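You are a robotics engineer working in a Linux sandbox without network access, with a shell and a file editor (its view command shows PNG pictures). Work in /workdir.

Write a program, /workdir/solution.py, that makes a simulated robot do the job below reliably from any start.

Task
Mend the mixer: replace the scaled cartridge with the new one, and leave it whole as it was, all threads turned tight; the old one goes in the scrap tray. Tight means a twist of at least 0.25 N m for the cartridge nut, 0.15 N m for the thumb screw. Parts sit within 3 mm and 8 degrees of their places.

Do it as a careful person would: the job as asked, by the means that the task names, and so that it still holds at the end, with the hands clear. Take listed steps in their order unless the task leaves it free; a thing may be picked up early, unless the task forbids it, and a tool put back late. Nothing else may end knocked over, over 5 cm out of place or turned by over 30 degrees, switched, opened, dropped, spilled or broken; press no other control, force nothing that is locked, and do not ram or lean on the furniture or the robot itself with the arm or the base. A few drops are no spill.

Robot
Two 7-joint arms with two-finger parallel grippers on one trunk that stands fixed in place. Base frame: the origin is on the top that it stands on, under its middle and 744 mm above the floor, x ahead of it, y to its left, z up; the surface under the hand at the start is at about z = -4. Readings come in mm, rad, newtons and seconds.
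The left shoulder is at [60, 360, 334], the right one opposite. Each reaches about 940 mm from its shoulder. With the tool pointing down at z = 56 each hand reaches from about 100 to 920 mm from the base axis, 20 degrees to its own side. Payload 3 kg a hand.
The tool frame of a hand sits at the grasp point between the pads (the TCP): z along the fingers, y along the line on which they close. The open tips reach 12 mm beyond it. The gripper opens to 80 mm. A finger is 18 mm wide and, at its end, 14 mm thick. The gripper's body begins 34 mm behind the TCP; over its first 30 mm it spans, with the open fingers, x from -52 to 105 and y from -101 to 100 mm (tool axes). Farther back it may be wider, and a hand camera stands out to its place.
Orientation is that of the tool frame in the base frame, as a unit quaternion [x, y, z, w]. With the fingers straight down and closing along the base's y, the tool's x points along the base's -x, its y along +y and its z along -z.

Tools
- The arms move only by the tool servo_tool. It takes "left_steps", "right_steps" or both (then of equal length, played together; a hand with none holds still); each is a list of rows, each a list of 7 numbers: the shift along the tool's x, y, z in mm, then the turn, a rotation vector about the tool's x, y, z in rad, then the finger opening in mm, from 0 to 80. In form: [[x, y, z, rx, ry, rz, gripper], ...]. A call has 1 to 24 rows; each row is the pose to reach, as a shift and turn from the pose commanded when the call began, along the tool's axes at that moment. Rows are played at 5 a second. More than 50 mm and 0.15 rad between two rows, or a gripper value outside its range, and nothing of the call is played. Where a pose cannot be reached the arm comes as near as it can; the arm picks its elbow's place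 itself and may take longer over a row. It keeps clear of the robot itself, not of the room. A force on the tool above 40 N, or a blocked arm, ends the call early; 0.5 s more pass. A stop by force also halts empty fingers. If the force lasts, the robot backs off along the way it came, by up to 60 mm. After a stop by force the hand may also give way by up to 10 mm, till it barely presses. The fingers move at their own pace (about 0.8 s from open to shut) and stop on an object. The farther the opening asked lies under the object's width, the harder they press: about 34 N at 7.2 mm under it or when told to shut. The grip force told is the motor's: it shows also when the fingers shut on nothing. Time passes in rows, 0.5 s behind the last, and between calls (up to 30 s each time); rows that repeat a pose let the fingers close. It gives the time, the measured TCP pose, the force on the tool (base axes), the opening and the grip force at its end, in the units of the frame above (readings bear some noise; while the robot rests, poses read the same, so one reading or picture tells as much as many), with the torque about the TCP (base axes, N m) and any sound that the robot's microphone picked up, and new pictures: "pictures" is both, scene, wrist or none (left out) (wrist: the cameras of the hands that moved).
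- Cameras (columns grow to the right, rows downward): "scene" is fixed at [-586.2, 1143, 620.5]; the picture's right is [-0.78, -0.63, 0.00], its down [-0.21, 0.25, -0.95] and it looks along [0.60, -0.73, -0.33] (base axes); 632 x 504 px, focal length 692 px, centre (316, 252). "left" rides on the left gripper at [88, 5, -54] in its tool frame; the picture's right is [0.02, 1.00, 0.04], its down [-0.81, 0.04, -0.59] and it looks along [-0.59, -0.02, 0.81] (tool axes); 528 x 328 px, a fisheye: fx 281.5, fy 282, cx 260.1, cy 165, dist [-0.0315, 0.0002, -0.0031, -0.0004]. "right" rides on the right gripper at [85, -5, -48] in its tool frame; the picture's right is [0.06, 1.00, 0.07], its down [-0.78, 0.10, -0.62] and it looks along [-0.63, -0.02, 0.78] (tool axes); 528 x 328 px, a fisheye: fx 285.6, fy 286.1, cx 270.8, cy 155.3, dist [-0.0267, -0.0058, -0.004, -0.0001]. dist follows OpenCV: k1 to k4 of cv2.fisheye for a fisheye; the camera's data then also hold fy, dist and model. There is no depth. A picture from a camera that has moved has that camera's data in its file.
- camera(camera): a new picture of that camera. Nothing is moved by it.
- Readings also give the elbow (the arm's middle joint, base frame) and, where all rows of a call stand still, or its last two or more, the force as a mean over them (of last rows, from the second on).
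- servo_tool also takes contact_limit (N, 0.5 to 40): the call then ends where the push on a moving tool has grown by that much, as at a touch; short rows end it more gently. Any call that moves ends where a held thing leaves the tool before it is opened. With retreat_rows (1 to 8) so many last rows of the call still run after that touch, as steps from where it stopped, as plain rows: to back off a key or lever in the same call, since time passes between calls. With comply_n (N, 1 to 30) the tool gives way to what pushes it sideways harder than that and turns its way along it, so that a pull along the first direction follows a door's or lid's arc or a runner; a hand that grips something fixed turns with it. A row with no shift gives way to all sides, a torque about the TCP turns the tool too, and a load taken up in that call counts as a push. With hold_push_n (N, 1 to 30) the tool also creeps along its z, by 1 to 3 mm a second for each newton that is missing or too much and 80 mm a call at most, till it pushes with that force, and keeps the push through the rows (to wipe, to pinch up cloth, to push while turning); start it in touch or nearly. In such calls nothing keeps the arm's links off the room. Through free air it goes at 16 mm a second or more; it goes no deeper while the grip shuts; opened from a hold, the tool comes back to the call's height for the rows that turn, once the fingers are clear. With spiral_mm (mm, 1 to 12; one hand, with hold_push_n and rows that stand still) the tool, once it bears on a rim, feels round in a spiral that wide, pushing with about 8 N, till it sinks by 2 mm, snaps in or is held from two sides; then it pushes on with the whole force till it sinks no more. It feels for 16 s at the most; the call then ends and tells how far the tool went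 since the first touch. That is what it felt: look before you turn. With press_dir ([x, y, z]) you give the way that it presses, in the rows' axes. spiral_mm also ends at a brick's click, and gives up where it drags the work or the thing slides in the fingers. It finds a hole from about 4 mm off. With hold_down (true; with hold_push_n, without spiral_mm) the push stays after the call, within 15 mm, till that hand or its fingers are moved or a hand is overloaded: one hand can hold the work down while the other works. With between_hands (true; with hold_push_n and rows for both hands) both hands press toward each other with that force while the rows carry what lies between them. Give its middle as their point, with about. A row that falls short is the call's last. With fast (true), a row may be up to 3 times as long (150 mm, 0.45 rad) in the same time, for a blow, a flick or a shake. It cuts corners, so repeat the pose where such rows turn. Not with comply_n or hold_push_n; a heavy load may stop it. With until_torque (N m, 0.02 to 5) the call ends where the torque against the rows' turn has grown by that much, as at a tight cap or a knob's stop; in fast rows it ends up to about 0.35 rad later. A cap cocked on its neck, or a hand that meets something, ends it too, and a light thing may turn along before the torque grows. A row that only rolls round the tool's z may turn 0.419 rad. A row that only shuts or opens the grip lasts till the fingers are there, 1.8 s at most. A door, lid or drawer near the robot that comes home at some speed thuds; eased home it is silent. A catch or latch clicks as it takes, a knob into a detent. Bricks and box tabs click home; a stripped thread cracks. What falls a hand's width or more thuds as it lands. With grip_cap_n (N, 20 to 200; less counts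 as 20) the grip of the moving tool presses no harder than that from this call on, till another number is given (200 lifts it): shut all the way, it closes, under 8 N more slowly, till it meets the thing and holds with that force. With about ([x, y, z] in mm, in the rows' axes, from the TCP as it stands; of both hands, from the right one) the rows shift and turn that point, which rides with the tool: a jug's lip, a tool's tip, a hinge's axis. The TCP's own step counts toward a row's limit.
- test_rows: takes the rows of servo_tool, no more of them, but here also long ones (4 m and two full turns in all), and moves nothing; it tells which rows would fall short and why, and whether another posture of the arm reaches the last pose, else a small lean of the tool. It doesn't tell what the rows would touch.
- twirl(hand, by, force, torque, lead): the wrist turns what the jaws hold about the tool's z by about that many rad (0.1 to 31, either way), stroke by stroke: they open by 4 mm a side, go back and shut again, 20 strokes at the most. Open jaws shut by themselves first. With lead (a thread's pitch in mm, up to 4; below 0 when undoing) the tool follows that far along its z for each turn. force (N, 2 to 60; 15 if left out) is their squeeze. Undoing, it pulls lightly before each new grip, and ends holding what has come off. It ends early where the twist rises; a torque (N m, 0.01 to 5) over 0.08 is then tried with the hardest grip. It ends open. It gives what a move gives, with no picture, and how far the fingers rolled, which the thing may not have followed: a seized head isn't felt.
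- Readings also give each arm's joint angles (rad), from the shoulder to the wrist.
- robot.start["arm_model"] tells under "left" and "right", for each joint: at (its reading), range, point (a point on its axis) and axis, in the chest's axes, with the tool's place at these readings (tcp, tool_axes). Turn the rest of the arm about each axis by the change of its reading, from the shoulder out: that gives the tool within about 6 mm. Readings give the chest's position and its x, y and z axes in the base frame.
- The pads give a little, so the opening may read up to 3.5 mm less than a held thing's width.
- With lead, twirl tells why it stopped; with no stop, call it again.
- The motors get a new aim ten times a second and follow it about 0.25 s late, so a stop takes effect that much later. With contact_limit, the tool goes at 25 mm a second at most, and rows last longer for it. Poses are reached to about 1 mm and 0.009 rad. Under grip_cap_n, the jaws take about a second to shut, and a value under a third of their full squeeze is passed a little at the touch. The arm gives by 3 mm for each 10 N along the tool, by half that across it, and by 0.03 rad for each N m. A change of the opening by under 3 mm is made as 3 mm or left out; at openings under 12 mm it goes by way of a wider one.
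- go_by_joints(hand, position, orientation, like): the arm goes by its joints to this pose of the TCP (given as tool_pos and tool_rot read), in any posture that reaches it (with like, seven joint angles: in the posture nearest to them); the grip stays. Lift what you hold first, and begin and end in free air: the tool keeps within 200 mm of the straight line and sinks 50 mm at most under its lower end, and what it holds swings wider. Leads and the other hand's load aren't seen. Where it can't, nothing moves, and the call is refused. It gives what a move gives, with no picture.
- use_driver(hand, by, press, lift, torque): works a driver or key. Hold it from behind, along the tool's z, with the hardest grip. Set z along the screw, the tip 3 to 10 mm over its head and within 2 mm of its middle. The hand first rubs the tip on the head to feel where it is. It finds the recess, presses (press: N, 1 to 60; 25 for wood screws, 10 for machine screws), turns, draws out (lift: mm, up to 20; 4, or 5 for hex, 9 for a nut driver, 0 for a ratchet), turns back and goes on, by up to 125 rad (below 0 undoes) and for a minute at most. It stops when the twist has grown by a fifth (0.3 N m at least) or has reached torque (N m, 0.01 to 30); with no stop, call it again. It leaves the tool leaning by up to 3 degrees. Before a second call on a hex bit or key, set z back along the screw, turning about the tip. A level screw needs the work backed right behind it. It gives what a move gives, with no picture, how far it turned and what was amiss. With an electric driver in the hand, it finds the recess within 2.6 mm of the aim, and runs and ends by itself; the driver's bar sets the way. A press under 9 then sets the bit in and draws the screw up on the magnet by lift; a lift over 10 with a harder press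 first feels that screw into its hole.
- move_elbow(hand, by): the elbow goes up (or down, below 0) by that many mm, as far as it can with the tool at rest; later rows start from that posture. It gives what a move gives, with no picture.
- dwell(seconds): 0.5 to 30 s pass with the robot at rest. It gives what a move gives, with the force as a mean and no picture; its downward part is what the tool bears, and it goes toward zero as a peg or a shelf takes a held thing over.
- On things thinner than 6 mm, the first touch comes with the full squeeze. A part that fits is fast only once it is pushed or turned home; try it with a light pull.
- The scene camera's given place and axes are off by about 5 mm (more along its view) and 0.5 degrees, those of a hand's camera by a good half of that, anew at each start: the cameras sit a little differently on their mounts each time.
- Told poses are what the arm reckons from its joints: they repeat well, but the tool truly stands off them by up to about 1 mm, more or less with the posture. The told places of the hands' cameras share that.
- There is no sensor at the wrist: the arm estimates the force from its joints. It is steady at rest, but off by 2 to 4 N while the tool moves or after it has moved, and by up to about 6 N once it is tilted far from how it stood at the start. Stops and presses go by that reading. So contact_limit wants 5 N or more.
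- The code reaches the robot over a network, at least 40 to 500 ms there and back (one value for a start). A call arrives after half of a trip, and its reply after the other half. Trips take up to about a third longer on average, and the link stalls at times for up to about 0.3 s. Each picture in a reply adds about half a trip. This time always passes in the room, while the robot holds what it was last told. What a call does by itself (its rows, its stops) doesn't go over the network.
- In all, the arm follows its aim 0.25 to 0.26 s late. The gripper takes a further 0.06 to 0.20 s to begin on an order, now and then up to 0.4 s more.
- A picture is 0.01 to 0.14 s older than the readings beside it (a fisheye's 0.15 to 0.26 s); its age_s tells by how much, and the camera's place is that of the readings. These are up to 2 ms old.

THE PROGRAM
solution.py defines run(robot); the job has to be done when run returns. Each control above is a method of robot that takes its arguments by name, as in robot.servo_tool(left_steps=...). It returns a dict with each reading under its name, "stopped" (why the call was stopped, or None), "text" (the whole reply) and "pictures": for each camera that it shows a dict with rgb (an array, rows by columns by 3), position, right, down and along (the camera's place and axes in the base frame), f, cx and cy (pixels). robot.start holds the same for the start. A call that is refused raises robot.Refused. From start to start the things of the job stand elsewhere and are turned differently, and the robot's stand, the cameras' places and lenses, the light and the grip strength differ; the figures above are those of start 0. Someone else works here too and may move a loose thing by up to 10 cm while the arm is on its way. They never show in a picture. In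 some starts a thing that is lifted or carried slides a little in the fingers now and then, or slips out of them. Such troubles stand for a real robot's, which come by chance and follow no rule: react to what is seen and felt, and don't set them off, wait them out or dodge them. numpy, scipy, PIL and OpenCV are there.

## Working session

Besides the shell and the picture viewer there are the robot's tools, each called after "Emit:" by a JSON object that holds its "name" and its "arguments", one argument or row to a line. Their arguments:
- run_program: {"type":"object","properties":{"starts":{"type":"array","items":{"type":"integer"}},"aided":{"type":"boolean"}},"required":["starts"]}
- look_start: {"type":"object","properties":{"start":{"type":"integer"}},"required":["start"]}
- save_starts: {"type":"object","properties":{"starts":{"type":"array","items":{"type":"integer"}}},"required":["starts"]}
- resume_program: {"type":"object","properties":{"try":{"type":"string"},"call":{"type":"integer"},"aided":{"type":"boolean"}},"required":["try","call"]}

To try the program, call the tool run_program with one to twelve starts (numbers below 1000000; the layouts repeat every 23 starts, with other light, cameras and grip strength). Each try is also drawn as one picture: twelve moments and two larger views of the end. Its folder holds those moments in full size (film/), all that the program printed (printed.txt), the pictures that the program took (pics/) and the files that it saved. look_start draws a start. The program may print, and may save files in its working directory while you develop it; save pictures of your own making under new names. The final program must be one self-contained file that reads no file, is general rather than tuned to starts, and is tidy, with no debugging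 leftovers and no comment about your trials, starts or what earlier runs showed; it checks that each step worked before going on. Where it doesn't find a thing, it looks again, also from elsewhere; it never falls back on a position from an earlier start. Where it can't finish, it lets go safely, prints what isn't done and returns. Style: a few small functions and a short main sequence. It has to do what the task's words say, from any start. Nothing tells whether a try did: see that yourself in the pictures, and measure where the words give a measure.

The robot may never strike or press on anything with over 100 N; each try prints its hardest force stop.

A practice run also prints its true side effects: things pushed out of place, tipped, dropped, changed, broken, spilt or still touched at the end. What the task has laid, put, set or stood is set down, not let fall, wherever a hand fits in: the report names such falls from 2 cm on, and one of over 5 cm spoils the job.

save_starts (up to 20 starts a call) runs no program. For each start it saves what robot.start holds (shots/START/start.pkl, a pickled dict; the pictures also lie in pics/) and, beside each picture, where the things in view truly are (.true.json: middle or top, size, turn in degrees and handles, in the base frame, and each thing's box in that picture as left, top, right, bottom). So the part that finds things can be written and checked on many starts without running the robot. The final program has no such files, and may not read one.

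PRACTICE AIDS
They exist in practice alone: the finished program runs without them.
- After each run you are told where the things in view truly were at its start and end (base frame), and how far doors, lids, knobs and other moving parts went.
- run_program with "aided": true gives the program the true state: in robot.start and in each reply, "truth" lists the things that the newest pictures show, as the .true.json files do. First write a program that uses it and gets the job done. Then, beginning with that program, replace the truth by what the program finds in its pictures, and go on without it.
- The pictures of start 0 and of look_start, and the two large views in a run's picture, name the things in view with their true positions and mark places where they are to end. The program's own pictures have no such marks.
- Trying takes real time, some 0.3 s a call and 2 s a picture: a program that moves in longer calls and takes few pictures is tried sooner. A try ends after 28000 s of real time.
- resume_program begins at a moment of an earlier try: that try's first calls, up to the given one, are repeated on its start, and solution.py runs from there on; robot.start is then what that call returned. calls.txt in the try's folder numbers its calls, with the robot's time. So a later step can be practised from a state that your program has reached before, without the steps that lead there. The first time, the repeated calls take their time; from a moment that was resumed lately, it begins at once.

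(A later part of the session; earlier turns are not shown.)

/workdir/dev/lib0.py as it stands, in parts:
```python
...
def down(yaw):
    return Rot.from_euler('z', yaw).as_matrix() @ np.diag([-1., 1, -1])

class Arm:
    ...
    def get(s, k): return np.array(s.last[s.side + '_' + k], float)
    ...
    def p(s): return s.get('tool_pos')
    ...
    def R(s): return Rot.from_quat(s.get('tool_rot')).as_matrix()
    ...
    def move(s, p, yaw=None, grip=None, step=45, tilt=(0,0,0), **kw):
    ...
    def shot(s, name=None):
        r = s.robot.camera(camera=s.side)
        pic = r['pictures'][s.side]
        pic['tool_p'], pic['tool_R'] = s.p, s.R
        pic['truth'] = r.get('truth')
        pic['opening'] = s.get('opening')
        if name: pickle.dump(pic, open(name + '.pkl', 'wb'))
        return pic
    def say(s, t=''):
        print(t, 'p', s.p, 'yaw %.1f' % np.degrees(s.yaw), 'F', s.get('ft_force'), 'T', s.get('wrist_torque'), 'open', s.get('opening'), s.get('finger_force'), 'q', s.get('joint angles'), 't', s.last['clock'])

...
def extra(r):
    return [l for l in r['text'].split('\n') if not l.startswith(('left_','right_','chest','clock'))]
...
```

View /workdir/dev/m.png

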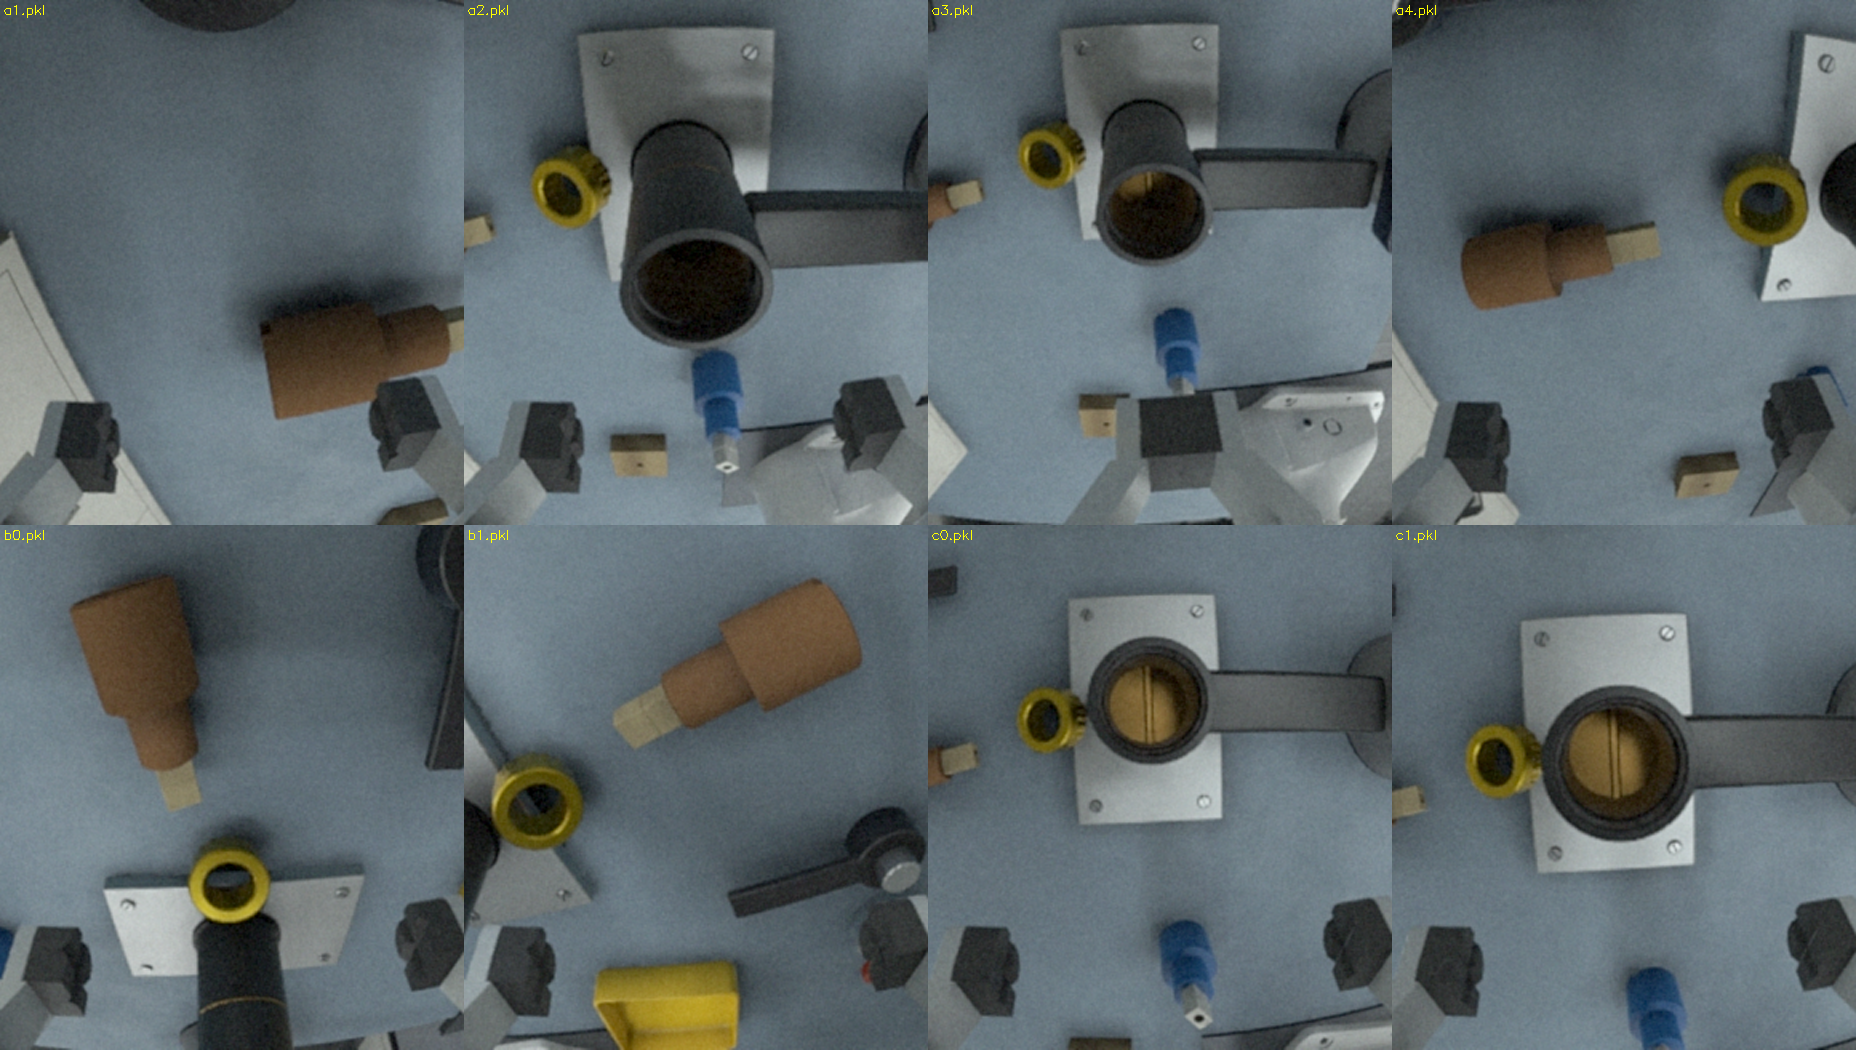

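```bash
cd /workdir; diff <(head -117 runs/009_start10/calls.txt) <(head -117 runs/010_start10/calls.txt) | head -8; cat > dev/e4.py <<'E'
def yawmap(a, lo=-1.2, hi=4.9):
    out=[]
    for y in np.arange(lo,hi,0.26):
        pass
def test(a, p, yaw):
    R0,y0=a.R,a.yaw
    n=max(1,int(np.ceil(abs(yaw-y0)/1.0)))
    top=np.array([p[0],p[1],a.p[2]])
    rows=[[*(R0.T@(top-a.p)*k/n),*Rot.from_matrix(R0.T@down(y0+(yaw-y0)*k/n)).as_rotvec(),50] for k in range(1,n+1)]
    rows.append([*(R0.T@(np.array(p)-a.p)),*rows[-1][3:]])
    return a.robot.test_rows(right_steps=[list(map(float,r)) for r in rows])
def run(robot):
    a = Arm(robot, 'right'); l = Arm(robot,'left')
    p0=l.p; d=p0[:2]-[60,360]; r0=np.hypot(*d); a0=np.arctan2(d[1],d[0])
    rows=[]
    l.rows([[0,0,-(480-p0[2])*k/5,0,0,0,80] for k in range(1,6)])
    for seg in range(2):
        rows=[]
        for k in range(1,17):
            f=(seg*16+k)/32; r=r0+(520-r0)*f; an=a0+(2.2-a0)*f
            rows.append([*(l.R.T@(np.array([60+r*np.cos(an),360+r*np.sin(an),480])-l.p)),0,0,0,80])
        l.rows(rows)
    l.say(); a.last=l.last
    T={}
    def sh(n):
        T.update({t['name']:t for t in a.shot(n)['truth']})
    a.move([a.p[0],a.p[1],400]); 
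    a.move([330,120,380],0.3,tilt=(0,0.5,0)); sh('v0')
    a.move([270,-100,340],1.57,tilt=(0,0.35,0)); sh('v1')
    a.move([290,130,360],3.0,tilt=(0,0.35,0)); sh('v2')
    S = np.array(T['thumb screw']['centre']); top = T['thumb screw']['foot_top_z'][1]
    a.move([S[0]+40,S[1]-40,top+120],2.2)
    a.move([S[0],S[1],top+30],2.2); a.say(); sh('m0')
    for z in (0,30,75):
        for sg in (1,-1):
            r=robot.test_rows(right_steps=[[0,0,z,0,0,0,60]]+[[0,0,z,0,0,sg*0.135*k,60] for k in range(1,24)])
            print(z,sg,[x[:260] for x in extra(r)], [k for k in r if not k.startswith(('left','right'))] if z==0 and sg==1 else '')
    for k,(y,dz) in enumerate([(0.6,30),(3.74,30),(3.74,110),(0.6,110)]):
        try: a.move([S[0],S[1],top+dz],y)
        except SystemError as e: print(e)
        sh('m%d'%(k+1)); a.say()
    C = np.array(T['new cartridge']['centre']); ct=T['new cartridge']['foot_top_z'][1]
    a.move([S[0]+40,S[1]-40,300],2.2)
    for y in np.arange(-0.5,4.6,0.5):
        print('cart',y,[x[:200] for x in extra(test(a,[C[0],C[1],ct-20],y))])
    try:
        a.move([C[0]+20,C[1]-20,290],2.2); sh('c0')
        a.move([C[0]+20,C[1]-20,200],2.2); sh('c1')
    except SystemError as e: print(e)
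    pickle.dump(T,open('T.pkl','wb'))
E
cat dev/lib0.py dev/e4.py > solution.py
```

```text
96c96
< 96 250.1 s servo_tool
---
> 96 250.2 s servo_tool
98,117c98,117
< 98 253.1 s servo_tool
< 99 253.4 s camera
< 100 256.2 s servo_tool
```

Emit:
{"name": "run_program", "arguments": {
  "starts": [27,23],
  "aided": true
}}

```text
start 27: the program crashed; ended at 24 s after 12 calls; force stops 0; side effects: none; picture: runs/011_start27/film.png
truly, at the start (base frame, mm): new cartridge middle [210.0, 326.0, 35.0], turned -53.0 degrees; mixer handle middle [115.0, 209.0, 139.0], turned -85.0 degrees; tap shroud middle [149.0, 212.0, 116.0], turned -85.0 degrees; thumb screw middle [149.0, 212.0, 150.0], turned 82.0 degrees; scrap top [188.0, 10.0, -5.0], turned -92.0 degrees; leaflet middle [433.0, 516.0, 123.0], turned -78.0 degrees
truly, at the end (base frame, mm): new cartridge middle [210.0, 326.0, 35.0], turned -53.0 degrees; mixer handle middle [115.0, 209.0, 139.0], turned -85.0 degrees; tap shroud middle [149.0, 212.0, 116.0], turned -85.0 degrees; thumb screw middle [149.0, 212.0, 150.0], turned 82.0 degrees; scrap top [188.0, 10.0, -5.0], turned -92.0 degrees; scrap tray middle [188.0, 10.0, 7.0], turned -92.0 degrees; screw rest middle [137.0, 461.0, 1.0], turned 123.0 degrees; leaflet middle [433.0, 516.0, 123.0], turned -78.0 degrees
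 p [-245.9  779.5  481. ] yaw -0.2 F [-0.3  0.1  0.6] T [ 0.   -0.09 -0.07] open 79.9 0.1 q [-0.927 -0.344 -1.091  1.829 -0.302  1.482 -1.967] t 9.7
SHORT p [162.7 197.5 224.7] yaw 126.0 F [ 0.3 -0.8  0.7] T [ 0.2  -0.04  0.08] open 79.9 0.0 q [ 1.03   0.199  0.368  2.122 -0.098  0.834 -0.744] t 24.2
Traceback (most recent call last):
  File "solution.py", line 111, in run
    a.move([S[0],S[1],top+30],2.2); a.say(); sh('m0')
    ~~~~~~^^^^^^^^^^^^^^^^^^^^^^^^
  File "solution.py", line 41, in move
    if not r['stopped'] and np.linalg.norm(s.p - p) > 15: s.say('SHORT'); raise SystemError(str(extra(r)))
                                                                          ^^^^^^^^^^^^^^^^^^^^^^^^^^^^^^^^
SystemError: ['right hand out of reach, approached as far as the arm can: row 3 (row 3: the arm would meet the other arm; short by 37.0 mm and 0.0 rad)', "right joints allow a turn about the tool's z of: [0.873, 0.0]"]

start 23: the program ran to its end; ended at 40 s after 42 calls; force stops 0; side effects: none; picture: runs/011_start23/film.png
truly, at the start (base frame, mm): new cartridge middle [28.0, 95.0, 38.0], turned 131.0 degrees; mixer handle middle [108.0, 166.0, 138.0], turned -93.0 degrees; tap shroud middle [140.0, 164.0, 115.0], turned -93.0 degrees; thumb screw middle [140.0, 164.0, 147.0], turned -93.0 degrees; scrap top [162.0, -64.0, 0.0], turned -108.0 degrees; leaflet middle [363.0, 435.0, 120.0], turned -81.0 degrees; screw rest middle [201.0, 397.0, 6.0], turned -104.0 degrees
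truly, at the end (base frame, mm): new cartridge middle [28.0, 95.0, 38.0], turned 131.0 degrees; mixer handle middle [108.0, 166.0, 138.0], turned -93.0 degrees; tap shroud middle [140.0, 164.0, 115.0], turned -93.0 degrees; thumb screw middle [140.0, 164.0, 147.0], turned -93.0 degrees; scrap top [162.0, -64.0, 0.0], turned -108.0 degrees; scrap tray middle [162.0, -64.0, 12.0], turned -108.0 degrees; screw rest middle [201.0, 397.0, 6.0], turned -104.0 degrees
 posture reaches the last pose from here; it does with the tool turned by [-0"]
cart 0.0 ["right hand would fall short: row 3, 4 (row 3: the arm would meet the robot's body; short by 3.0 mm and 0.052 rad; no clear posture reaches the last pose from here; it does with the tool turned by [-0."]
cart 0.5 ["right hand would fall short: row 3 (row 3: the arm would meet the robot's body; short by 228.0 mm and 0.0 rad; no clear posture reaches the last pose from here; it does with the tool turned by [-0.227"]
cart 1.0 ["right hand would fall short: row 3 (row 3: the arm would meet the robot's body; short by 228.0 mm and 0.0 rad; no clear posture reaches the last pose from here; it does with the tool turned by [-0.262"]
cart 1.5 ["right hand would fall short: row 2 (row 2: the arm would meet the robot's body; short by 189.0 mm and 0.0 rad; no clear posture reaches the last pose from here; it does with the tool turned by [-0.262"]
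cart 2.0 ["right hand would fall short: row 2 (row 2: the arm would meet the robot's body; short by 190.0 mm and 0.0 rad; no clear posture reaches the last pose from here; it does with the tool turned by [-0.244"]
cart 2.5 ["right hand would fall short: row 2 (row 2: the arm would meet the robot's body; short by 201.0 mm and 0.0 rad; no clear posture reaches the last pose from here; it does with the tool turned by [-0.262"]
cart 3.0 ["right hand would fall short: row 2 (row 2: the arm would meet the robot's body; short by 190.0 mm and 0.0 rad; no clear posture reaches the last pose from here; it does with the tool turned by [-0.419"]
cart 3.5 ["right hand would fall short: row 3 (row 3: the arm would meet the robot's body; short by 183.0 mm and 0.0 rad; another posture of the arm reaches the last pose)"]
cart 4.0 ["right hand would fall short: row 3 (row 3: the arm would meet the robot's body; short by 187.0 mm and 0.0 rad; another posture of the arm reaches the last pose)"]
cart 4.5 ["right hand would fall short: row 4 (row 4: the arm would meet the robot's body; short by 186.0 mm and 0.0 rad; no clear posture reaches the last pose from here; it does with the tool turned by [0.052,"]
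SHORT p [ 48.4  74.9 256.4] yaw 126.0 F [-2.8 -0.1  0.4] T [-0.02 -0.16  0.14] open 80.2 0.1 q [ 2.192 -0.279 -0.595  2.536 -0.202  0.848 -0.45 ] t 39.8
["right hand out of reach, approached as far as the arm can: row 2 (row 2: the arm would meet the robot's body; short by 26.0 mm and 0.0 rad)", "right joints allow a turn about the tool's z of: [0.0, 0.0]"]
```

```bash
cd /workdir; ls runs; head -12 runs/*_start27/printed.txt | cut -c1-600
```

```text
002_start1
004_start10
005_start10
006_start10
007_start10
008_start10
009_start10
010_start10
011_start23
011_start27
 p [-245.9  779.5  481. ] yaw -0.2 F [-0.3  0.1  0.6] T [ 0.   -0.09 -0.07] open 79.9 0.1 q [-0.927 -0.344 -1.091  1.829 -0.302  1.482 -1.967] t 9.7
SHORT p [162.7 197.5 224.7] yaw 126.0 F [ 0.3 -0.8  0.7] T [ 0.2  -0.04  0.08] open 79.9 0.0 q [ 1.03   0.199  0.368  2.122 -0.098  0.834 -0.744] t 24.2
Traceback (most recent call last):
  File "solution.py", line 111, in run
    a.move([S[0],S[1],top+30],2.2); a.say(); sh('m0')
    ~~~~~~^^^^^^^^^^^^^^^^^^^^^^^^
  File "solution.py", line 41, in move
    if not r['stopped'] and np.linalg.norm(s.p - p) > 15: s.say('SHORT'); raise SystemError(str(extra(r)))
```

```bash
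cd /workdir; cat >> dev/lib0.py <<'E'
def fk(robot, side, q):
    m = robot.start['arm_model'][side]
    p, R = np.array(m['tcp'], float), np.array(m['tool_axes'], float).T
    for k in range(6, -1, -1):
        ax = np.array(m['axis'][k]); T = Rot.from_rotvec(ax / np.linalg.norm(ax) * (q[k] - m['at'][k])).as_matrix()
        p, R = m['point'][k] + T @ (p - m['point'][k]), T @ R
    return p + robot.start['chest position'], R
def park_left(robot, az, q0):
    n = int(np.ceil(abs(az + q0) / 1.0))
    for k in range(1, n + 1):
        q = [q0 + (-az - q0) * k / n, 0.0, 0, 1.65, 0, 1.49, -0.8]
        p, R = fk(robot, 'left', q)
        r = robot.go_by_joints(hand='left', position=p.tolist(), orientation=Rot.from_matrix(R).as_quat().tolist(), like=q)
    return r
E
cat > dev/e4.py <<'E'
def run(robot):
    a = Arm(robot, 'right'); l = Arm(robot,'left')
    l.rows([[0,0,-(480-l.p[2])*k/5,0,0,0,80] for k in range(1,6)])
    l.last = park_left(robot, 2.1, l.get('joint angles')[0])
    l.say(); a.last=l.last
    T={}
    def sh(n):
        T.update({t['name']:t for t in a.shot(n)['truth']})
    def mv(*x,**k):
        try: a.move(*x,**k)
        except SystemError as e: print(e)
    a.move([a.p[0],a.p[1],400]); 
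    mv([330,120,380],0.3,tilt=(0,0.5,0)); sh('v0')
    mv([270,-100,340],1.57,tilt=(0,0.35,0)); sh('v1')
    mv([290,130,360],3.0,tilt=(0,0.35,0)); sh('v2')
    S = np.array(T['thumb screw']['centre']); top = T['thumb screw']['foot_top_z'][1]
    mv([S[0]+40,S[1]-40,top+120],2.2)
    mv([S[0],S[1],top+30],2.2); a.say(); sh('m0')
    for z in (30,75):
        for sg in (1,-1):
            r=robot.test_rows(right_steps=[[0,0,z,0,0,0,60]]+[[0,0,z,0,0,sg*0.135*k,60] for k in range(1,24)])
            print('MAP',z,sg,[x[:260] for x in extra(r)], [k for k in r if not k.startswith(('left','right'))] if z==30 and sg==1 else '')
    for k,(y,dz) in enumerate([(1.1,30),(3.3,30),(3.3,110),(1.1,110)]):
        mv([S[0],S[1],top+dz],y)
        sh('m%d'%(k+1))
    C = np.array(T['new cartridge']['centre']); ct=T['new cartridge']['foot_top_z'][1]
    mv([S[0]+40,S[1]-40,300],2.2)
    for k,y in enumerate((2.2,3.2)):
        mv([C[0]-70*np.cos(y),C[1]-70*np.sin(y),220],y); sh('c%d'%k)
    pickle.dump(T,open('T.pkl','wb'))
    print('.'*1500)
E
cat dev/lib0.py dev/e4.py > solution.py
```

```text
(no output)
```

Emit:
{"name": "run_program", "arguments": {
  "starts": [27,23],
  "aided": true
}}

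```text
start 27: the program ran to its end; ended at 42 s after 30 calls; force stops 0; side effects: none; picture: runs/012_start27/film.png
truly, at the start (base frame, mm): new cartridge middle [210.0, 326.0, 35.0], turned -53.0 degrees; mixer handle middle [115.0, 209.0, 139.0], turned -85.0 degrees; tap shroud middle [149.0, 212.0, 116.0], turned -85.0 degrees; thumb screw middle [149.0, 212.0, 150.0], turned 82.0 degrees; scrap top [188.0, 10.0, -5.0], turned -92.0 degrees; leaflet middle [433.0, 516.0, 123.0], turned -78.0 degrees
truly, at the end (base frame, mm): new cartridge middle [210.0, 326.0, 35.0], turned -53.0 degrees; mixer handle middle [115.0, 209.0, 139.0], turned -85.0 degrees; tap shroud middle [149.0, 212.0, 116.0], turned -85.0 degrees; thumb screw middle [149.0, 212.0, 150.0], turned 82.0 degrees; scrap top [188.0, 10.0, -5.0], turned -92.0 degrees; leaflet middle [433.0, 516.0, 123.0], turned -78.0 degrees; screw rest middle [137.0, 461.0, 1.0], turned 123.0 degrees; scrap tray middle [188.0, 10.0, 7.0], turned -92.0 degrees
ry row is in reach'] ['stopped', 'text', 'every row is in reach', 'truth', 'pictures']
MAP 30 -1 ['every row is in reach'] 
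MAP 75 1 ['right hand would fall short: row 23, 24 (row 23: the arm would meet the other arm; short by 0.0 mm and 0.052 rad; no clear posture reaches the last pose from here; it does with the tool turned by [0.035, 0.262, 0.0] rad about the base axes)'] 
MAP 75 -1 ['right hand would fall short: row 22, 23, 24 (row 22: the arm would meet the other arm; short by 0.0 mm and 0.087 rad; no clear posture reaches the last pose from here; it does with the tool turned by [0.052, 0.262, 0.0] rad about the base axes)'] 
SHORT p [148.7 211.9 193.2] yaw 151.4 F [ 0.7 -0.1  1.5] T [ 0.11 -0.03  0.1 ] open 79.9 0.1 q [ 1.011  0.291  0.417  2.098 -0.169  0.782 -1.11 ] t 30.7
['right hand out of reach, approached as far as the arm can: row 1 (row 1: the arm would meet the other arm; short by 16.0 mm and 0.122 rad)', "right joints allow a turn about the tool's z of: [1.92, 0.0]"]
............................................................................................................................................................................................................................................................................................................................................................................................................................................................................................................................................................................................................................................................................................................................................................................................................................................................................................................................................................................................................................................................................................................................................................................................................................................................................................................................................................................................................................................................................................................................................................

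start 23: the program ran to its end; ended at 37 s after 30 calls; force stops 0; side effects: none; picture: runs/012_start23/film.png
truly, at the start (base frame, mm): new cartridge middle [28.0, 95.0, 38.0], turned 131.0 degrees; mixer handle middle [108.0, 166.0, 138.0], turned -93.0 degrees; tap shroud middle [140.0, 164.0, 115.0], turned -93.0 degrees; thumb screw middle [140.0, 164.0, 147.0], turned -93.0 degrees; scrap top [162.0, -64.0, 0.0], turned -108.0 degrees; leaflet middle [363.0, 435.0, 120.0], turned -81.0 degrees; screw rest middle [201.0, 397.0, 6.0], turned -104.0 degrees
truly, at the end (base frame, mm): new cartridge middle [28.0, 95.0, 38.0], turned 131.0 degrees; mixer handle middle [108.0, 166.0, 138.0], turned -93.0 degrees; tap shroud middle [140.0, 164.0, 115.0], turned -93.0 degrees; thumb screw middle [140.0, 164.0, 147.0], turned -93.0 degrees; scrap top [162.0, -64.0, 0.0], turned -108.0 degrees; scrap tray middle [162.0, -64.0, 12.0], turned -108.0 degrees; screw rest middle [201.0, 397.0, 6.0], turned -104.0 degrees; leaflet middle [363.0, 435.0, 120.0], turned -81.0 degrees
 p [-221.7  843.8  494.7] yaw 74.5 F [-1.2 -0.5 -0.7] T [ 0.07 -0.03  0.06] open 80.2 0.1 q [-1.482  0.    -0.616  1.651  0.     1.491 -0.801] t 7.3
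 p [139.6 164.8 189. ] yaw 126.3 F [-1.5 -1.6  1.3] T [ 0.17 -0.35  0.06] open 80.2 0.0 q [ 1.016  0.168  0.405  2.279 -0.101  0.709 -0.712] t 18.8
MAP 30 1 ['every row is in reach'] ['stopped', 'text', 'every row is in reach', 'truth', 'pictures']
MAP 30 -1 ['every row is in reach'] 
MAP 75 1 ['every row is in reach'] 
MAP 75 -1 ['every row is in reach'] 
............................................................................................................................................................................................................................................................................................................................................................................................................................................................................................................................................................................................................................................................................................................................................................................................................................................................................................................................................................................................................................................................................................................................................................................................................................................................................................................................................................................................................................................................................................................................................................
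```

```bash
cd /workdir; head -12 runs/012_start2?/printed.txt | cut -c1-330
```

```text
==> runs/012_start23/printed.txt <==
 p [-221.7  843.8  494.7] yaw 74.5 F [-1.2 -0.5 -0.7] T [ 0.07 -0.03  0.06] open 80.2 0.1 q [-1.482  0.    -0.616  1.651  0.     1.491 -0.801] t 7.3
 p [139.6 164.8 189. ] yaw 126.3 F [-1.5 -1.6  1.3] T [ 0.17 -0.35  0.06] open 80.2 0.0 q [ 1.016  0.168  0.405  2.279 -0.101  0.709 -0.712] t 18.8
MAP 30 1 ['every row is in reach'] ['stopped', 'text', 'every row is in reach', 'truth', 'pictures']
MAP 30 -1 ['every row is in reach'] 
MAP 75 1 ['every row is in reach'] 
MAP 75 -1 ['every row is in reach'] 
..........................................................................................................................................................................................................................................................................................................................................

==> runs/012_start27/printed.txt <==
 p [-223.   843.1  495.4] yaw 74.5 F [1.3 0.4 0.1] T [-0.04 -0.05  0.11] open 79.9 0.1 q [-1.588  0.002 -0.513  1.648  0.002  1.496 -0.803] t 7.1
 p [148.5 212.2 193.6] yaw 126.3 F [ 0.7 -1.1  1. ] T [0.29 0.02 0.03] open 79.9 0.0 q [ 1.056  0.288  0.372  2.094 -0.141  0.785 -0.689] t 21.4
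MAP 30 1 ['every row is in reach'] ['stopped', 'text', 'every row is in reach', 'truth', 'pictures']
MAP 30 -1 ['every row is in reach'] 
MAP 75 1 ['right hand would fall short: row 23, 24 (row 23: the arm would meet the other arm; short by 0.0 mm and 0.052 rad; no clear posture reaches the last pose from here; it does with the tool turned by [0.035, 0.262, 0.0] rad about the base axes)'] 
MAP 75 -1 ['right hand would fall short: row 22, 23, 24 (row 22: the arm would meet the other arm; short by 0.0 mm and 0.087 rad; no clear posture reaches the last pose from here; it does with the tool turned by [0.052, 0.262, 0.0] rad about the base axes)'] 
SHORT p [148.7 211.9 193.2] yaw 151.4 F [ 0.7 -0.1  1.5] T [ 0.11 -0.03  0.1 ] open 79.9 0.1 q [ 1.011  0.291  0.417  2.098 -0.169  0.782 -1.11 ] t 30.7
['right hand out of reach, approached as far as the arm can: row 1 (row 1: the arm would meet the other arm; short by 16.0 mm and 0.122 rad)', "right joints allow a turn about the tool's z of: [1.92, 0.0]"]
..........................................................................................................................................................................................................................................................................................................................................
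```

```bash
cd /workdir; sed -i 's/k \/ n, 0.0, 0, 1.65, 0, 1.49, -0.8\]/k \/ n, 0.3, 0, 1.25, 0, 1.59, -0.8]/' dev/lib0.py; sed -i "s/    print('.'\*1500)/    print('\\\\n'*1500)/" dev/e4.py; tail -2 dev/e4.py; cat dev/lib0.py dev/e4.py > solution.py
```

```text
    pickle.dump(T,open('T.pkl','wb'))
    print('\n'*1500)
```

Emit:
{"name": "run_program", "arguments": {
  "starts": [27,24,26,28,29,30,34,35,39,41,44,45],
  "aided": true
}}

```text
start 27: the program ran to its end; ended at 45 s after 30 calls; force stops 0; side effects: none; picture: runs/013_start27/film.png
truly, at the start (base frame, mm): new cartridge middle [210.0, 326.0, 35.0], turned -53.0 degrees; mixer handle middle [115.0, 209.0, 139.0], turned -85.0 degrees; tap shroud middle [149.0, 212.0, 116.0], turned -85.0 degrees; thumb screw middle [149.0, 212.0, 150.0], turned 82.0 degrees; scrap top [188.0, 10.0, -5.0], turned -92.0 degrees; leaflet middle [433.0, 516.0, 123.0], turned -78.0 degrees
truly, at the end (base frame, mm): new cartridge middle [210.0, 326.0, 35.0], turned -53.0 degrees; mixer handle middle [115.0, 209.0, 139.0], turned -85.0 degrees; tap shroud middle [149.0, 212.0, 116.0], turned -85.0 degrees; thumb screw middle [149.0, 212.0, 150.0], turned 82.0 degrees; scrap top [188.0, 10.0, -5.0], turned -92.0 degrees; leaflet middle [433.0, 516.0, 123.0], turned -78.0 degrees; screw rest middle [137.0, 461.0, 1.0], turned 123.0 degrees; scrap tray middle [188.0, 10.0, 7.0], turned -92.0 degrees
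 by 0.0 mm and 0.175 rad; no clear posture reaches the last pose from here; it does with the tool turned by [0.035, 0.262, 0.0] '] ['stopped', 'text', 'truth', 'pictures']
MAP 30 -1 ['right hand would fall short: row 12, 13, 14, 15, 16, 17, 18, 19, 20, 21, 22, 23, 24 (row 12: the arm would meet the other arm; short by 0.0 mm and 0.052 rad; no clear posture reaches the last pose from here; it does with the tool turned by [0.052, 0.262, 0.0] '] 
MAP 75 1 ["right hand would fall short: row 9, 10, 11, 12, 13, 14, 15, 16, 17, 18, 19, 20, 21, 22, 23, 24 (row 9: the arm would meet the robot's body; short by 0.0 mm and 0.052 rad; no clear posture reaches the last pose from here; it does with the tool turned by [0.035,"] 
MAP 75 -1 ["right hand would fall short: row 8, 9, 10, 11, 12, 13, 14, 15, 16, 17, 18, 19, 20, 21, 22, 23, 24 (row 8: the arm would meet the robot's body; short by 0.0 mm and 0.087 rad; no clear posture reaches the last pose from here; it does with the tool turned by [0.0"]

start 24: the program ran to its end; ended at 39 s after 30 calls; force stops 0; side effects: none; picture: runs/013_start24/film.png
truly, at the start (base frame, mm): new cartridge middle [163.0, 251.0, 35.0], turned 145.0 degrees; mixer handle middle [133.0, 120.0, 131.0], turned -97.0 degrees; tap shroud middle [164.0, 116.0, 110.0], turned -97.0 degrees; thumb screw middle [164.0, 116.0, 141.0], turned -140.0 degrees; scrap top [177.0, -104.0, -2.0], turned -95.0 degrees; leaflet middle [494.0, 370.0, 118.0], turned -109.0 degrees; screw rest middle [204.0, 420.0, 4.0], turned -144.0 degrees
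truly, at the end (base frame, mm): new cartridge middle [163.0, 251.0, 35.0], turned 145.0 degrees; mixer handle middle [133.0, 120.0, 131.0], turned -97.0 degrees; tap shroud middle [164.0, 116.0, 110.0], turned -97.0 degrees; thumb screw middle [164.0, 116.0, 141.0], turned -140.0 degrees; scrap top [177.0, -104.0, -2.0], turned -95.0 degrees; screw rest middle [204.0, 420.0, 4.0], turned -144.0 degrees; leaflet middle [494.0, 370.0, 118.0], turned -109.0 degrees; scrap tray middle [177.0, -104.0, 9.0], turned -95.0 degrees
 p [-265.4  914.9  495.1] yaw 74.5 F [ 0.9 -0.5  0.8] T [0.3  0.08 0.13] open 80.0 0.1 q [-2.044  0.304 -0.073  1.244  0.023  1.593 -0.813] t 6.4
 p [164.2 115.7 183.8] yaw 126.3 F [-0.2 -1.2 -0.6] T [ 0.2  -0.22  0.1 ] open 80.0 0.1 q [ 0.96   0.061  0.394  2.426 -0.04   0.667 -0.817] t 18.9
MAP 30 1 ['every row is in reach'] ['stopped', 'text', 'every row is in reach', 'truth', 'pictures']
MAP 30 -1 ['every row is in reach'] 
MAP 75 1 ['every row is in reach'] 
MAP 75 -1 ['every row is in reach']

start 26: the program ran to its end; ended at 45 s after 30 calls; force stops 0; side effects: none; picture: runs/013_start26/film.png
truly, at the start (base frame, mm): new cartridge middle [217.0, 41.0, 41.0], turned -27.0 degrees; mixer handle middle [118.0, 141.0, 148.0], turned -104.0 degrees; tap shroud middle [153.0, 133.0, 124.0], turned -104.0 degrees; thumb screw middle [153.0, 133.0, 160.0], turned -32.0 degrees; scrap top [133.0, -75.0, -1.0], turned -102.0 degrees; leaflet middle [424.0, 368.0, 119.0], turned -112.0 degrees; screw rest middle [197.0, 403.0, 22.0], turned 168.0 degrees
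truly, at the end (base frame, mm): new cartridge middle [217.0, 41.0, 41.0], turned -27.0 degrees; mixer handle middle [118.0, 141.0, 148.0], turned -104.0 degrees; tap shroud middle [153.0, 133.0, 124.0], turned -104.0 degrees; thumb screw middle [153.0, 133.0, 160.0], turned -32.0 degrees; scrap top [133.0, -75.0, -1.0], turned -102.0 degrees; scrap tray middle [133.0, -75.0, 10.0], turned -102.0 degrees; leaflet middle [424.0, 368.0, 119.0], turned -112.0 degrees; screw rest middle [197.0, 403.0, 22.0], turned 168.0 degrees
 p [-265.4  914.9  494.9] yaw 74.6 F [ 0.7 -0.5  0.4] T [ 0.04 -0.04 -0.04] open 80.0 0.1 q [-2.037  0.304 -0.08   1.246  0.021  1.592 -0.812] t 6.7
 p [152.6 133.6 203.6] yaw 126.0 F [-1.5 -1.7 -0.9] T [ 0.38 -0.15 -0.05] open 80.0 0.0 q [ 1.005  0.058  0.38   2.37  -0.04   0.719 -0.784] t 21.4
MAP 30 1 ['every row is in reach'] ['stopped', 'text', 'every row is in reach', 'truth', 'pictures']
MAP 30 -1 ['every row is in reach'] 
MAP 75 1 ['every row is in reach'] 
MAP 75 -1 ['every row is in reach']

start 28: the program ran to its end; ended at 37 s after 31 calls; force stops 0; side effects: none; picture: runs/013_start28/film.png
truly, at the start (base frame, mm): new cartridge middle [361.0, 203.0, 42.0], turned 14.0 degrees; mixer handle middle [107.0, 164.0, 149.0], turned -91.0 degrees; tap shroud middle [142.0, 164.0, 124.0], turned -91.0 degrees; thumb screw middle [142.0, 164.0, 159.0], turned 67.0 degrees; scrap top [136.0, -66.0, 1.0], turned -86.0 degrees; leaflet middle [387.0, 529.0, 128.0], turned -93.0 degrees
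truly, at the end (base frame, mm): new cartridge middle [361.0, 203.0, 42.0], turned 14.0 degrees; mixer handle middle [107.0, 164.0, 149.0], turned -91.0 degrees; tap shroud middle [142.0, 164.0, 124.0], turned -91.0 degrees; thumb screw middle [142.0, 164.0, 159.0], turned 67.0 degrees; scrap top [136.0, -66.0, 1.0], turned -86.0 degrees; leaflet middle [387.0, 529.0, 128.0], turned -93.0 degrees
 p [-264.7  914.3  495.2] yaw 74.5 F [-0.4 -1.1  2.3] T [0.13 0.16 0.03] open 80.1 0.1 q [-2.053  0.3   -0.063  1.248  0.023  1.593 -0.812] t 8.5
 p [141.4 164.4 202.9] yaw 126.0 F [ 2.8  0.2 -0.8] T [0.   0.16 0.01] open 80.1 0.1 q [ 1.016  0.14   0.401  2.267 -0.08   0.749 -0.724] t 19.8
MAP 30 1 ['every row is in reach'] ['stopped', 'text', 'every row is in reach', 'truth', 'pictures']
MAP 30 -1 ['every row is in reach'] 
MAP 75 1 ['every row is in reach'] 
MAP 75 -1 ['every row is in reach']

start 29: the program ran to its end; ended at 39 s after 30 calls; force stops 0; side effects: none; picture: runs/013_start29/film.png
truly, at the start (base frame, mm): new cartridge middle [238.0, 344.0, 40.0], turned -42.0 degrees; mixer handle middle [167.0, 172.0, 149.0], turned -99.0 degrees; tap shroud middle [202.0, 166.0, 124.0], turned -99.0 degrees; thumb screw middle [202.0, 166.0, 159.0], turned 2.0 degrees; scrap top [195.0, -67.0, -2.0], turned -90.0 degrees; leaflet middle [442.0, 345.0, 118.0], turned -99.0 degrees; screw rest middle [227.0, 427.0, 5.0], turned -72.0 degrees
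truly, at the end (base frame, mm): new cartridge middle [238.0, 344.0, 40.0], turned -42.0 degrees; mixer handle middle [167.0, 172.0, 149.0], turned -99.0 degrees; tap shroud middle [202.0, 166.0, 124.0], turned -99.0 degrees; thumb screw middle [202.0, 166.0, 159.0], turned 2.0 degrees; scrap top [195.0, -67.0, -2.0], turned -90.0 degrees; leaflet middle [442.0, 345.0, 118.0], turned -99.0 degrees; screw rest middle [227.0, 427.0, 5.0], turned -72.0 degrees
 p [-265.6  914.2  495.1] yaw 74.3 F [-1.3 -0.2 -0.3] T [ 0.19 -0.18 -0.01] open 80.0 0.1 q [-2.065  0.298 -0.047  1.251  0.016  1.588 -0.813] t 6.4
 p [201.6 166.8 202.7] yaw 125.9 F [ 1.5 -3.8  0.5] T [0.49 0.14 0.04] open 80.0 0.1 q [ 0.958  0.176  0.354  2.218 -0.091  0.757 -0.824] t 19.1
MAP 30 1 ['every row is in reach'] ['stopped', 'text', 'every row is in reach', 'truth', 'pictures']
MAP 30 -1 ['every row is in reach'] 
MAP 75 1 ['every row is in reach'] 
MAP 75 -1 ['every row is in reach']

start 30: the program ran to its end; ended at 37 s after 30 calls; force stops 0; side effects: none; picture: runs/013_start30/film.png
truly, at the start (base frame, mm): new cartridge middle [26.0, 201.0, 40.0], turned 26.0 degrees; mixer handle middle [132.0, 98.0, 150.0], turned -104.0 degrees; tap shroud middle [167.0, 90.0, 125.0], turned -104.0 degrees; thumb screw middle [167.0, 90.0, 160.0], turned 38.0 degrees; scrap top [145.0, -144.0, -2.0], turned -104.0 degrees; leaflet middle [483.0, 373.0, 135.0], turned -91.0 degrees; screw rest middle [293.0, 388.0, 5.0], turned 69.0 degrees
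truly, at the end (base frame, mm): new cartridge middle [26.0, 201.0, 40.0], turned 26.0 degrees; mixer handle middle [132.0, 98.0, 150.0], turned -104.0 degrees; tap shroud middle [167.0, 90.0, 125.0], turned -104.0 degrees; thumb screw middle [167.0, 90.0, 160.0], turned 38.0 degrees; scrap top [145.0, -144.0, -2.0], turned -104.0 degrees; screw rest middle [293.0, 388.0, 5.0], turned 69.0 degrees; scrap tray middle [145.0, -144.0, 10.0], turned -104.0 degrees; leaflet middle [483.0, 373.0, 135.0], turned -91.0 degrees
 p [-265.1  914.3  495.4] yaw 74.6 F [ 0.7 -0.1  0.3] T [-0.13 -0.07 -0.09] open 80.1 0.1 q [-2.051  0.304 -0.066  1.244  0.023  1.595 -0.81 ] t 6.4
 p [166.7  90.2 202.8] yaw 126.1 F [-0.1 -0.6  2.7] T [-0.36  0.03  0.12] open 80.1 0.2 q [ 1.033 -0.051  0.307  2.499  0.023  0.693 -0.88 ] t 18.6
MAP 30 1 ['every row is in reach'] ['stopped', 'text', 'every row is in reach', 'truth', 'pictures']
MAP 30 -1 ['every row is in reach'] 
MAP 75 1 ['every row is in reach'] 
MAP 75 -1 ['every row is in reach']

start 34: the program ran to its end; ended at 45 s after 30 calls; force stops 0; side effects: none; picture: runs/013_start34/film.png
truly, at the start (base frame, mm): new cartridge middle [338.0, 270.0, 33.0], turned -133.0 degrees; mixer handle middle [116.0, 191.0, 132.0], turned -84.0 degrees; tap shroud middle [149.0, 194.0, 110.0], turned -84.0 degrees; thumb screw middle [149.0, 194.0, 143.0], turned -149.0 degrees; scrap top [207.0, -19.0, -5.0], turned -103.0 degrees; leaflet middle [387.0, 569.0, 135.0], turned -79.0 degrees
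truly, at the end (base frame, mm): new cartridge middle [338.0, 270.0, 33.0], turned -133.0 degrees; mixer handle middle [116.0, 191.0, 132.0], turned -84.0 degrees; tap shroud middle [149.0, 194.0, 110.0], turned -84.0 degrees; thumb screw middle [149.0, 194.0, 143.0], turned -149.0 degrees; scrap top [207.0, -19.0, -5.0], turned -103.0 degrees; leaflet middle [387.0, 569.0, 135.0], turned -79.0 degrees; scrap tray middle [207.0, -19.0, 5.0], turned -103.0 degrees; screw rest middle [116.0, 528.0, 1.0], turned -141.0 degrees
 p [-265.3  915.   495. ] yaw 74.4 F [ 0.9 -0.1 -1. ] T [0.02 0.27 0.06] open 80.0 0.1 q [-2.049  0.305 -0.065  1.243  0.019  1.593 -0.813] t 6.9
 p [148.5 194.  184.5] yaw 126.4 F [1.5 1.2 0.1] T [-0.07  0.17 -0.07] open 80.0 0.0 q [ 1.103  0.251  0.312  2.168 -0.122  0.738 -0.707] t 21.4
MAP 30 1 ['every row is in reach'] ['stopped', 'text', 'every row is in reach', 'truth', 'pictures']
MAP 30 -1 ['every row is in reach'] 
MAP 75 1 ["right hand would fall short: row 11, 12, 13, 14, 15, 16, 17, 18, 19, 20, 21, 22, 23, 24 (row 11: the arm would meet the robot's body; short by 0.0 mm and 0.157 rad; another posture of the arm reaches the last pose)"] 
MAP 75 -1 ["right hand would fall short: row 8, 9, 10, 11, 12, 13, 14, 15, 16, 17, 18, 19, 20, 21, 22, 23, 24 (row 8: the arm would meet the robot's body; short by 0.0 mm and 0.052 rad; another posture of the arm reaches the last pose)"]

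start 35: the program ran to its end; ended at 47 s after 30 calls; force stops 0; side effects: none; picture: runs/013_start35/film.png
truly, at the start (base frame, mm): new cartridge middle [315.0, 112.0, 41.0], turned -82.0 degrees; mixer handle middle [168.0, 124.0, 152.0], turned -104.0 degrees; tap shroud middle [203.0, 116.0, 126.0], turned -104.0 degrees; thumb screw middle [203.0, 116.0, 161.0], turned -104.0 degrees; scrap top [168.0, -102.0, -1.0], turned -105.0 degrees; screw rest middle [326.0, 451.0, 22.0], turned -122.0 degrees; leaflet middle [531.0, 282.0, 132.0], turned -100.0 degrees
truly, at the end (base frame, mm): new cartridge middle [315.0, 112.0, 41.0], turned -82.0 degrees; mixer handle middle [168.0, 124.0, 152.0], turned -104.0 degrees; tap shroud middle [203.0, 116.0, 126.0], turned -104.0 degrees; thumb screw middle [203.0, 116.0, 161.0], turned -104.0 degrees; scrap top [168.0, -102.0, -1.0], turned -105.0 degrees; leaflet middle [531.0, 282.0, 132.0], turned -100.0 degrees; scrap tray middle [168.0, -102.0, 10.0], turned -105.0 degrees; screw rest middle [326.0, 451.0, 22.0], turned -122.0 degrees
 p [-265.5  914.2  495.7] yaw 74.5 F [0.4 0.5 1.1] T [0.11 0.14 0.01] open 79.9 0.1 q [-2.053  0.302 -0.061  1.246  0.017  1.593 -0.812] t 7.0
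 p [202.1 116.2 205.5] yaw 126.1 F [-0.6  0.3  0.4] T [ 0.03 -0.12  0.03] open 79.9 0.0 q [ 0.908  0.04   0.374  2.384 -0.026  0.723 -0.901] t 21.9
MAP 30 1 ['every row is in reach'] ['stopped', 'text', 'every row is in reach', 'truth', 'pictures']
MAP 30 -1 ['every row is in reach'] 
MAP 75 1 ['every row is in reach'] 
MAP 75 -1 ['every row is in reach']

start 39: the program ran to its end; ended at 41 s after 31 calls; force stops 0; side effects: none; picture: runs/013_start39/film.png
truly, at the start (base frame, mm): new cartridge middle [96.0, 155.0, 37.0], turned 40.0 degrees; mixer handle middle [142.0, 102.0, 146.0], turned -104.0 degrees; tap shroud middle [177.0, 93.0, 122.0], turned -104.0 degrees; thumb screw middle [177.0, 93.0, 159.0], turned -84.0 degrees; scrap top [126.0, -152.0, -5.0], turned -124.0 degrees; leaflet middle [524.0, 403.0, 121.0], turned -108.0 degrees; screw rest middle [217.0, 347.0, 2.0], turned -65.0 degrees
truly, at the end (base frame, mm): new cartridge middle [96.0, 155.0, 37.0], turned 40.0 degrees; mixer handle middle [142.0, 102.0, 146.0], turned -104.0 degrees; tap shroud middle [177.0, 93.0, 122.0], turned -104.0 degrees; thumb screw middle [177.0, 93.0, 159.0], turned -84.0 degrees; scrap top [126.0, -152.0, -5.0], turned -124.0 degrees; screw rest middle [217.0, 347.0, 2.0], turned -65.0 degrees; scrap tray middle [126.0, -152.0, 5.0], turned -124.0 degrees
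 p [-263.9  915.7  495.6] yaw 74.4 F [ 1.  -1.5 -1.3] T [0.28 0.25 0.11] open 80.1 0.1 q [-2.044  0.298 -0.068  1.251  0.017  1.587 -0.81 ] t 10.0
 p [177.5  93.6 203. ] yaw 125.7 F [1.5 0.1 0.2] T [0.   0.15 0.08] open 80.1 0.0 q [ 0.976 -0.037  0.342  2.484  0.024  0.693 -0.897] t 22.3
MAP 30 1 ['every row is in reach'] ['stopped', 'text', 'every row is in reach', 'truth', 'pictures']
MAP 30 -1 ['every row is in reach'] 
MAP 75 1 ['every row is in reach'] 
MAP 75 -1 ['every row is in reach']

start 41: the program ran to its end; ended at 38 s after 30 calls; force stops 0; side effects: none; picture: runs/013_start41/film.png
truly, at the start (base frame, mm): new cartridge middle [287.0, 307.0, 32.0], turned 17.0 degrees; mixer handle middle [136.0, 147.0, 131.0], turned -100.0 degrees; tap shroud middle [168.0, 141.0, 108.0], turned -100.0 degrees; thumb screw middle [168.0, 141.0, 140.0], turned 60.0 degrees; scrap top [162.0, -74.0, -6.0], turned -85.0 degrees; leaflet middle [517.0, 324.0, 127.0], turned -94.0 degrees; screw rest middle [246.0, 452.0, 0.0], turned -149.0 degrees
truly, at the end (base frame, mm): new cartridge middle [287.0, 307.0, 32.0], turned 17.0 degrees; mixer handle middle [136.0, 147.0, 131.0], turned -100.0 degrees; tap shroud middle [168.0, 141.0, 108.0], turned -100.0 degrees; thumb screw middle [168.0, 141.0, 140.0], turned 60.0 degrees; scrap top [162.0, -74.0, -6.0], turned -85.0 degrees; leaflet middle [517.0, 324.0, 127.0], turned -94.0 degrees; screw rest middle [246.0, 452.0, 0.0], turned -149.0 degrees
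 p [-265.2  914.3  496. ] yaw 74.3 F [1.2 1.1 0.8] T [-0.01  0.04  0.02] open 80.0 0.1 q [-2.061  0.298 -0.051  1.251  0.014  1.588 -0.812] t 6.8
 p [166.9 140.2 182.3] yaw 126.3 F [ 0.4 -1.3  0.1] T [0.18 0.11 0.21] open 80.0 0.0 q [ 0.979  0.131  0.379  2.344 -0.075  0.681 -0.789] t 19.0
MAP 30 1 ['every row is in reach'] ['stopped', 'text', 'every row is in reach', 'truth', 'pictures']
MAP 30 -1 ['every row is in reach'] 
MAP 75 1 ['every row is in reach'] 
MAP 75 -1 ['every row is in reach']

start 44: the program ran to its end; ended at 44 s after 30 calls; force stops 0; side effects: none; picture: runs/013_start44/film.png
truly, at the start (base frame, mm): new cartridge middle [194.0, 188.0, 34.0], turned 58.0 degrees; mixer handle middle [100.0, 149.0, 130.0], turned -86.0 degrees; tap shroud middle [131.0, 151.0, 108.0], turned -86.0 degrees; thumb screw middle [131.0, 151.0, 138.0], turned -86.0 degrees; scrap top [174.0, -83.0, -2.0], turned -83.0 degrees; leaflet middle [320.0, 477.0, 127.0], turned -89.0 degrees; screw rest middle [164.0, 462.0, 3.0], turned -43.0 degrees; scrap tray middle [174.0, -83.0, 9.0], turned -83.0 degrees
truly, at the end (base frame, mm): new cartridge middle [194.0, 188.0, 34.0], turned 58.0 degrees; mixer handle middle [100.0, 149.0, 130.0], turned -86.0 degrees; tap shroud middle [131.0, 151.0, 108.0], turned -86.0 degrees; thumb screw middle [131.0, 151.0, 138.0], turned -86.0 degrees; scrap top [174.0, -83.0, -2.0], turned -83.0 degrees; leaflet middle [320.0, 477.0, 127.0], turned -89.0 degrees; screw rest middle [164.0, 462.0, 3.0], turned -43.0 degrees; scrap tray middle [174.0, -83.0, 9.0], turned -83.0 degrees
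 p [-263.7  915.9  494.8] yaw 74.3 F [0.  0.1 1.5] T [-0.09 -0.03  0.16] open 80.0 0.1 q [-2.049  0.305 -0.065  1.241  0.021  1.597 -0.813] t 7.3
 p [130.3 150.6 180. ] yaw 125.7 F [ 1.  -0.6  0.1] T [0.19 0.2  0.03] open 80.0 0.0 q [ 1.066  0.145  0.365  2.334 -0.08   0.679 -0.703] t 21.7
MAP 30 1 ['every row is in reach'] ['stopped', 'text', 'every row is in reach', 'truth', 'pictures']
MAP 30 -1 ['every row is in reach'] 
MAP 75 1 ['every row is in reach'] 
MAP 75 -1 ['every row is in reach']

start 45: the program ran to its end; ended at 39 s after 30 calls; force stops 0; side effects: none; picture: runs/013_start45/film.png
truly, at the start (base frame, mm): new cartridge middle [269.0, 258.0, 42.0], turned 175.0 degrees; mixer handle middle [143.0, 209.0, 146.0], turned -98.0 degrees; tap shroud middle [177.0, 204.0, 122.0], turned -98.0 degrees; thumb screw middle [177.0, 204.0, 155.0], turned -98.0 degrees; scrap top [165.0, -36.0, 3.0], turned -100.0 degrees; leaflet middle [430.0, 586.0, 122.0], turned -85.0 degrees
truly, at the end (base frame, mm): new cartridge middle [269.0, 258.0, 42.0], turned 175.0 degrees; mixer handle middle [143.0, 209.0, 146.0], turned -98.0 degrees; tap shroud middle [177.0, 204.0, 122.0], turned -98.0 degrees; thumb screw middle [177.0, 204.0, 155.0], turned -98.0 degrees; scrap top [165.0, -36.0, 3.0], turned -100.0 degrees; screw rest middle [177.0, 508.0, 9.0], turned -58.0 degrees; leaflet middle [430.0, 586.0, 122.0], turned -85.0 degrees; scrap tray middle [165.0, -36.0, 13.0], turned -100.0 degrees
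 p [-265.7  914.8  495. ] yaw 74.2 F [ 0.4 -0.4  1.2] T [ 0.09  0.07 -0.02] open 80.1 0.1 q [-2.056  0.305 -0.058  1.243  0.019  1.597 -0.817] t 6.7
 p [177.1 204.  197.9] yaw 125.9 F [-0.4  1.2 -0.7] T [-0.02  0.02  0.07] open 80.1 0.0 q [ 1.056  0.265  0.318  2.108 -0.11   0.782 -0.756] t 19.6
MAP 30 1 ['every row is in reach'] ['stopped', 'text', 'every row is in reach', 'truth', 'pictures']
MAP 30 -1 ['every row is in reach'] 
MAP 75 1 ['every row is in reach'] 
MAP 75 -1 ['every row is in reach']
```

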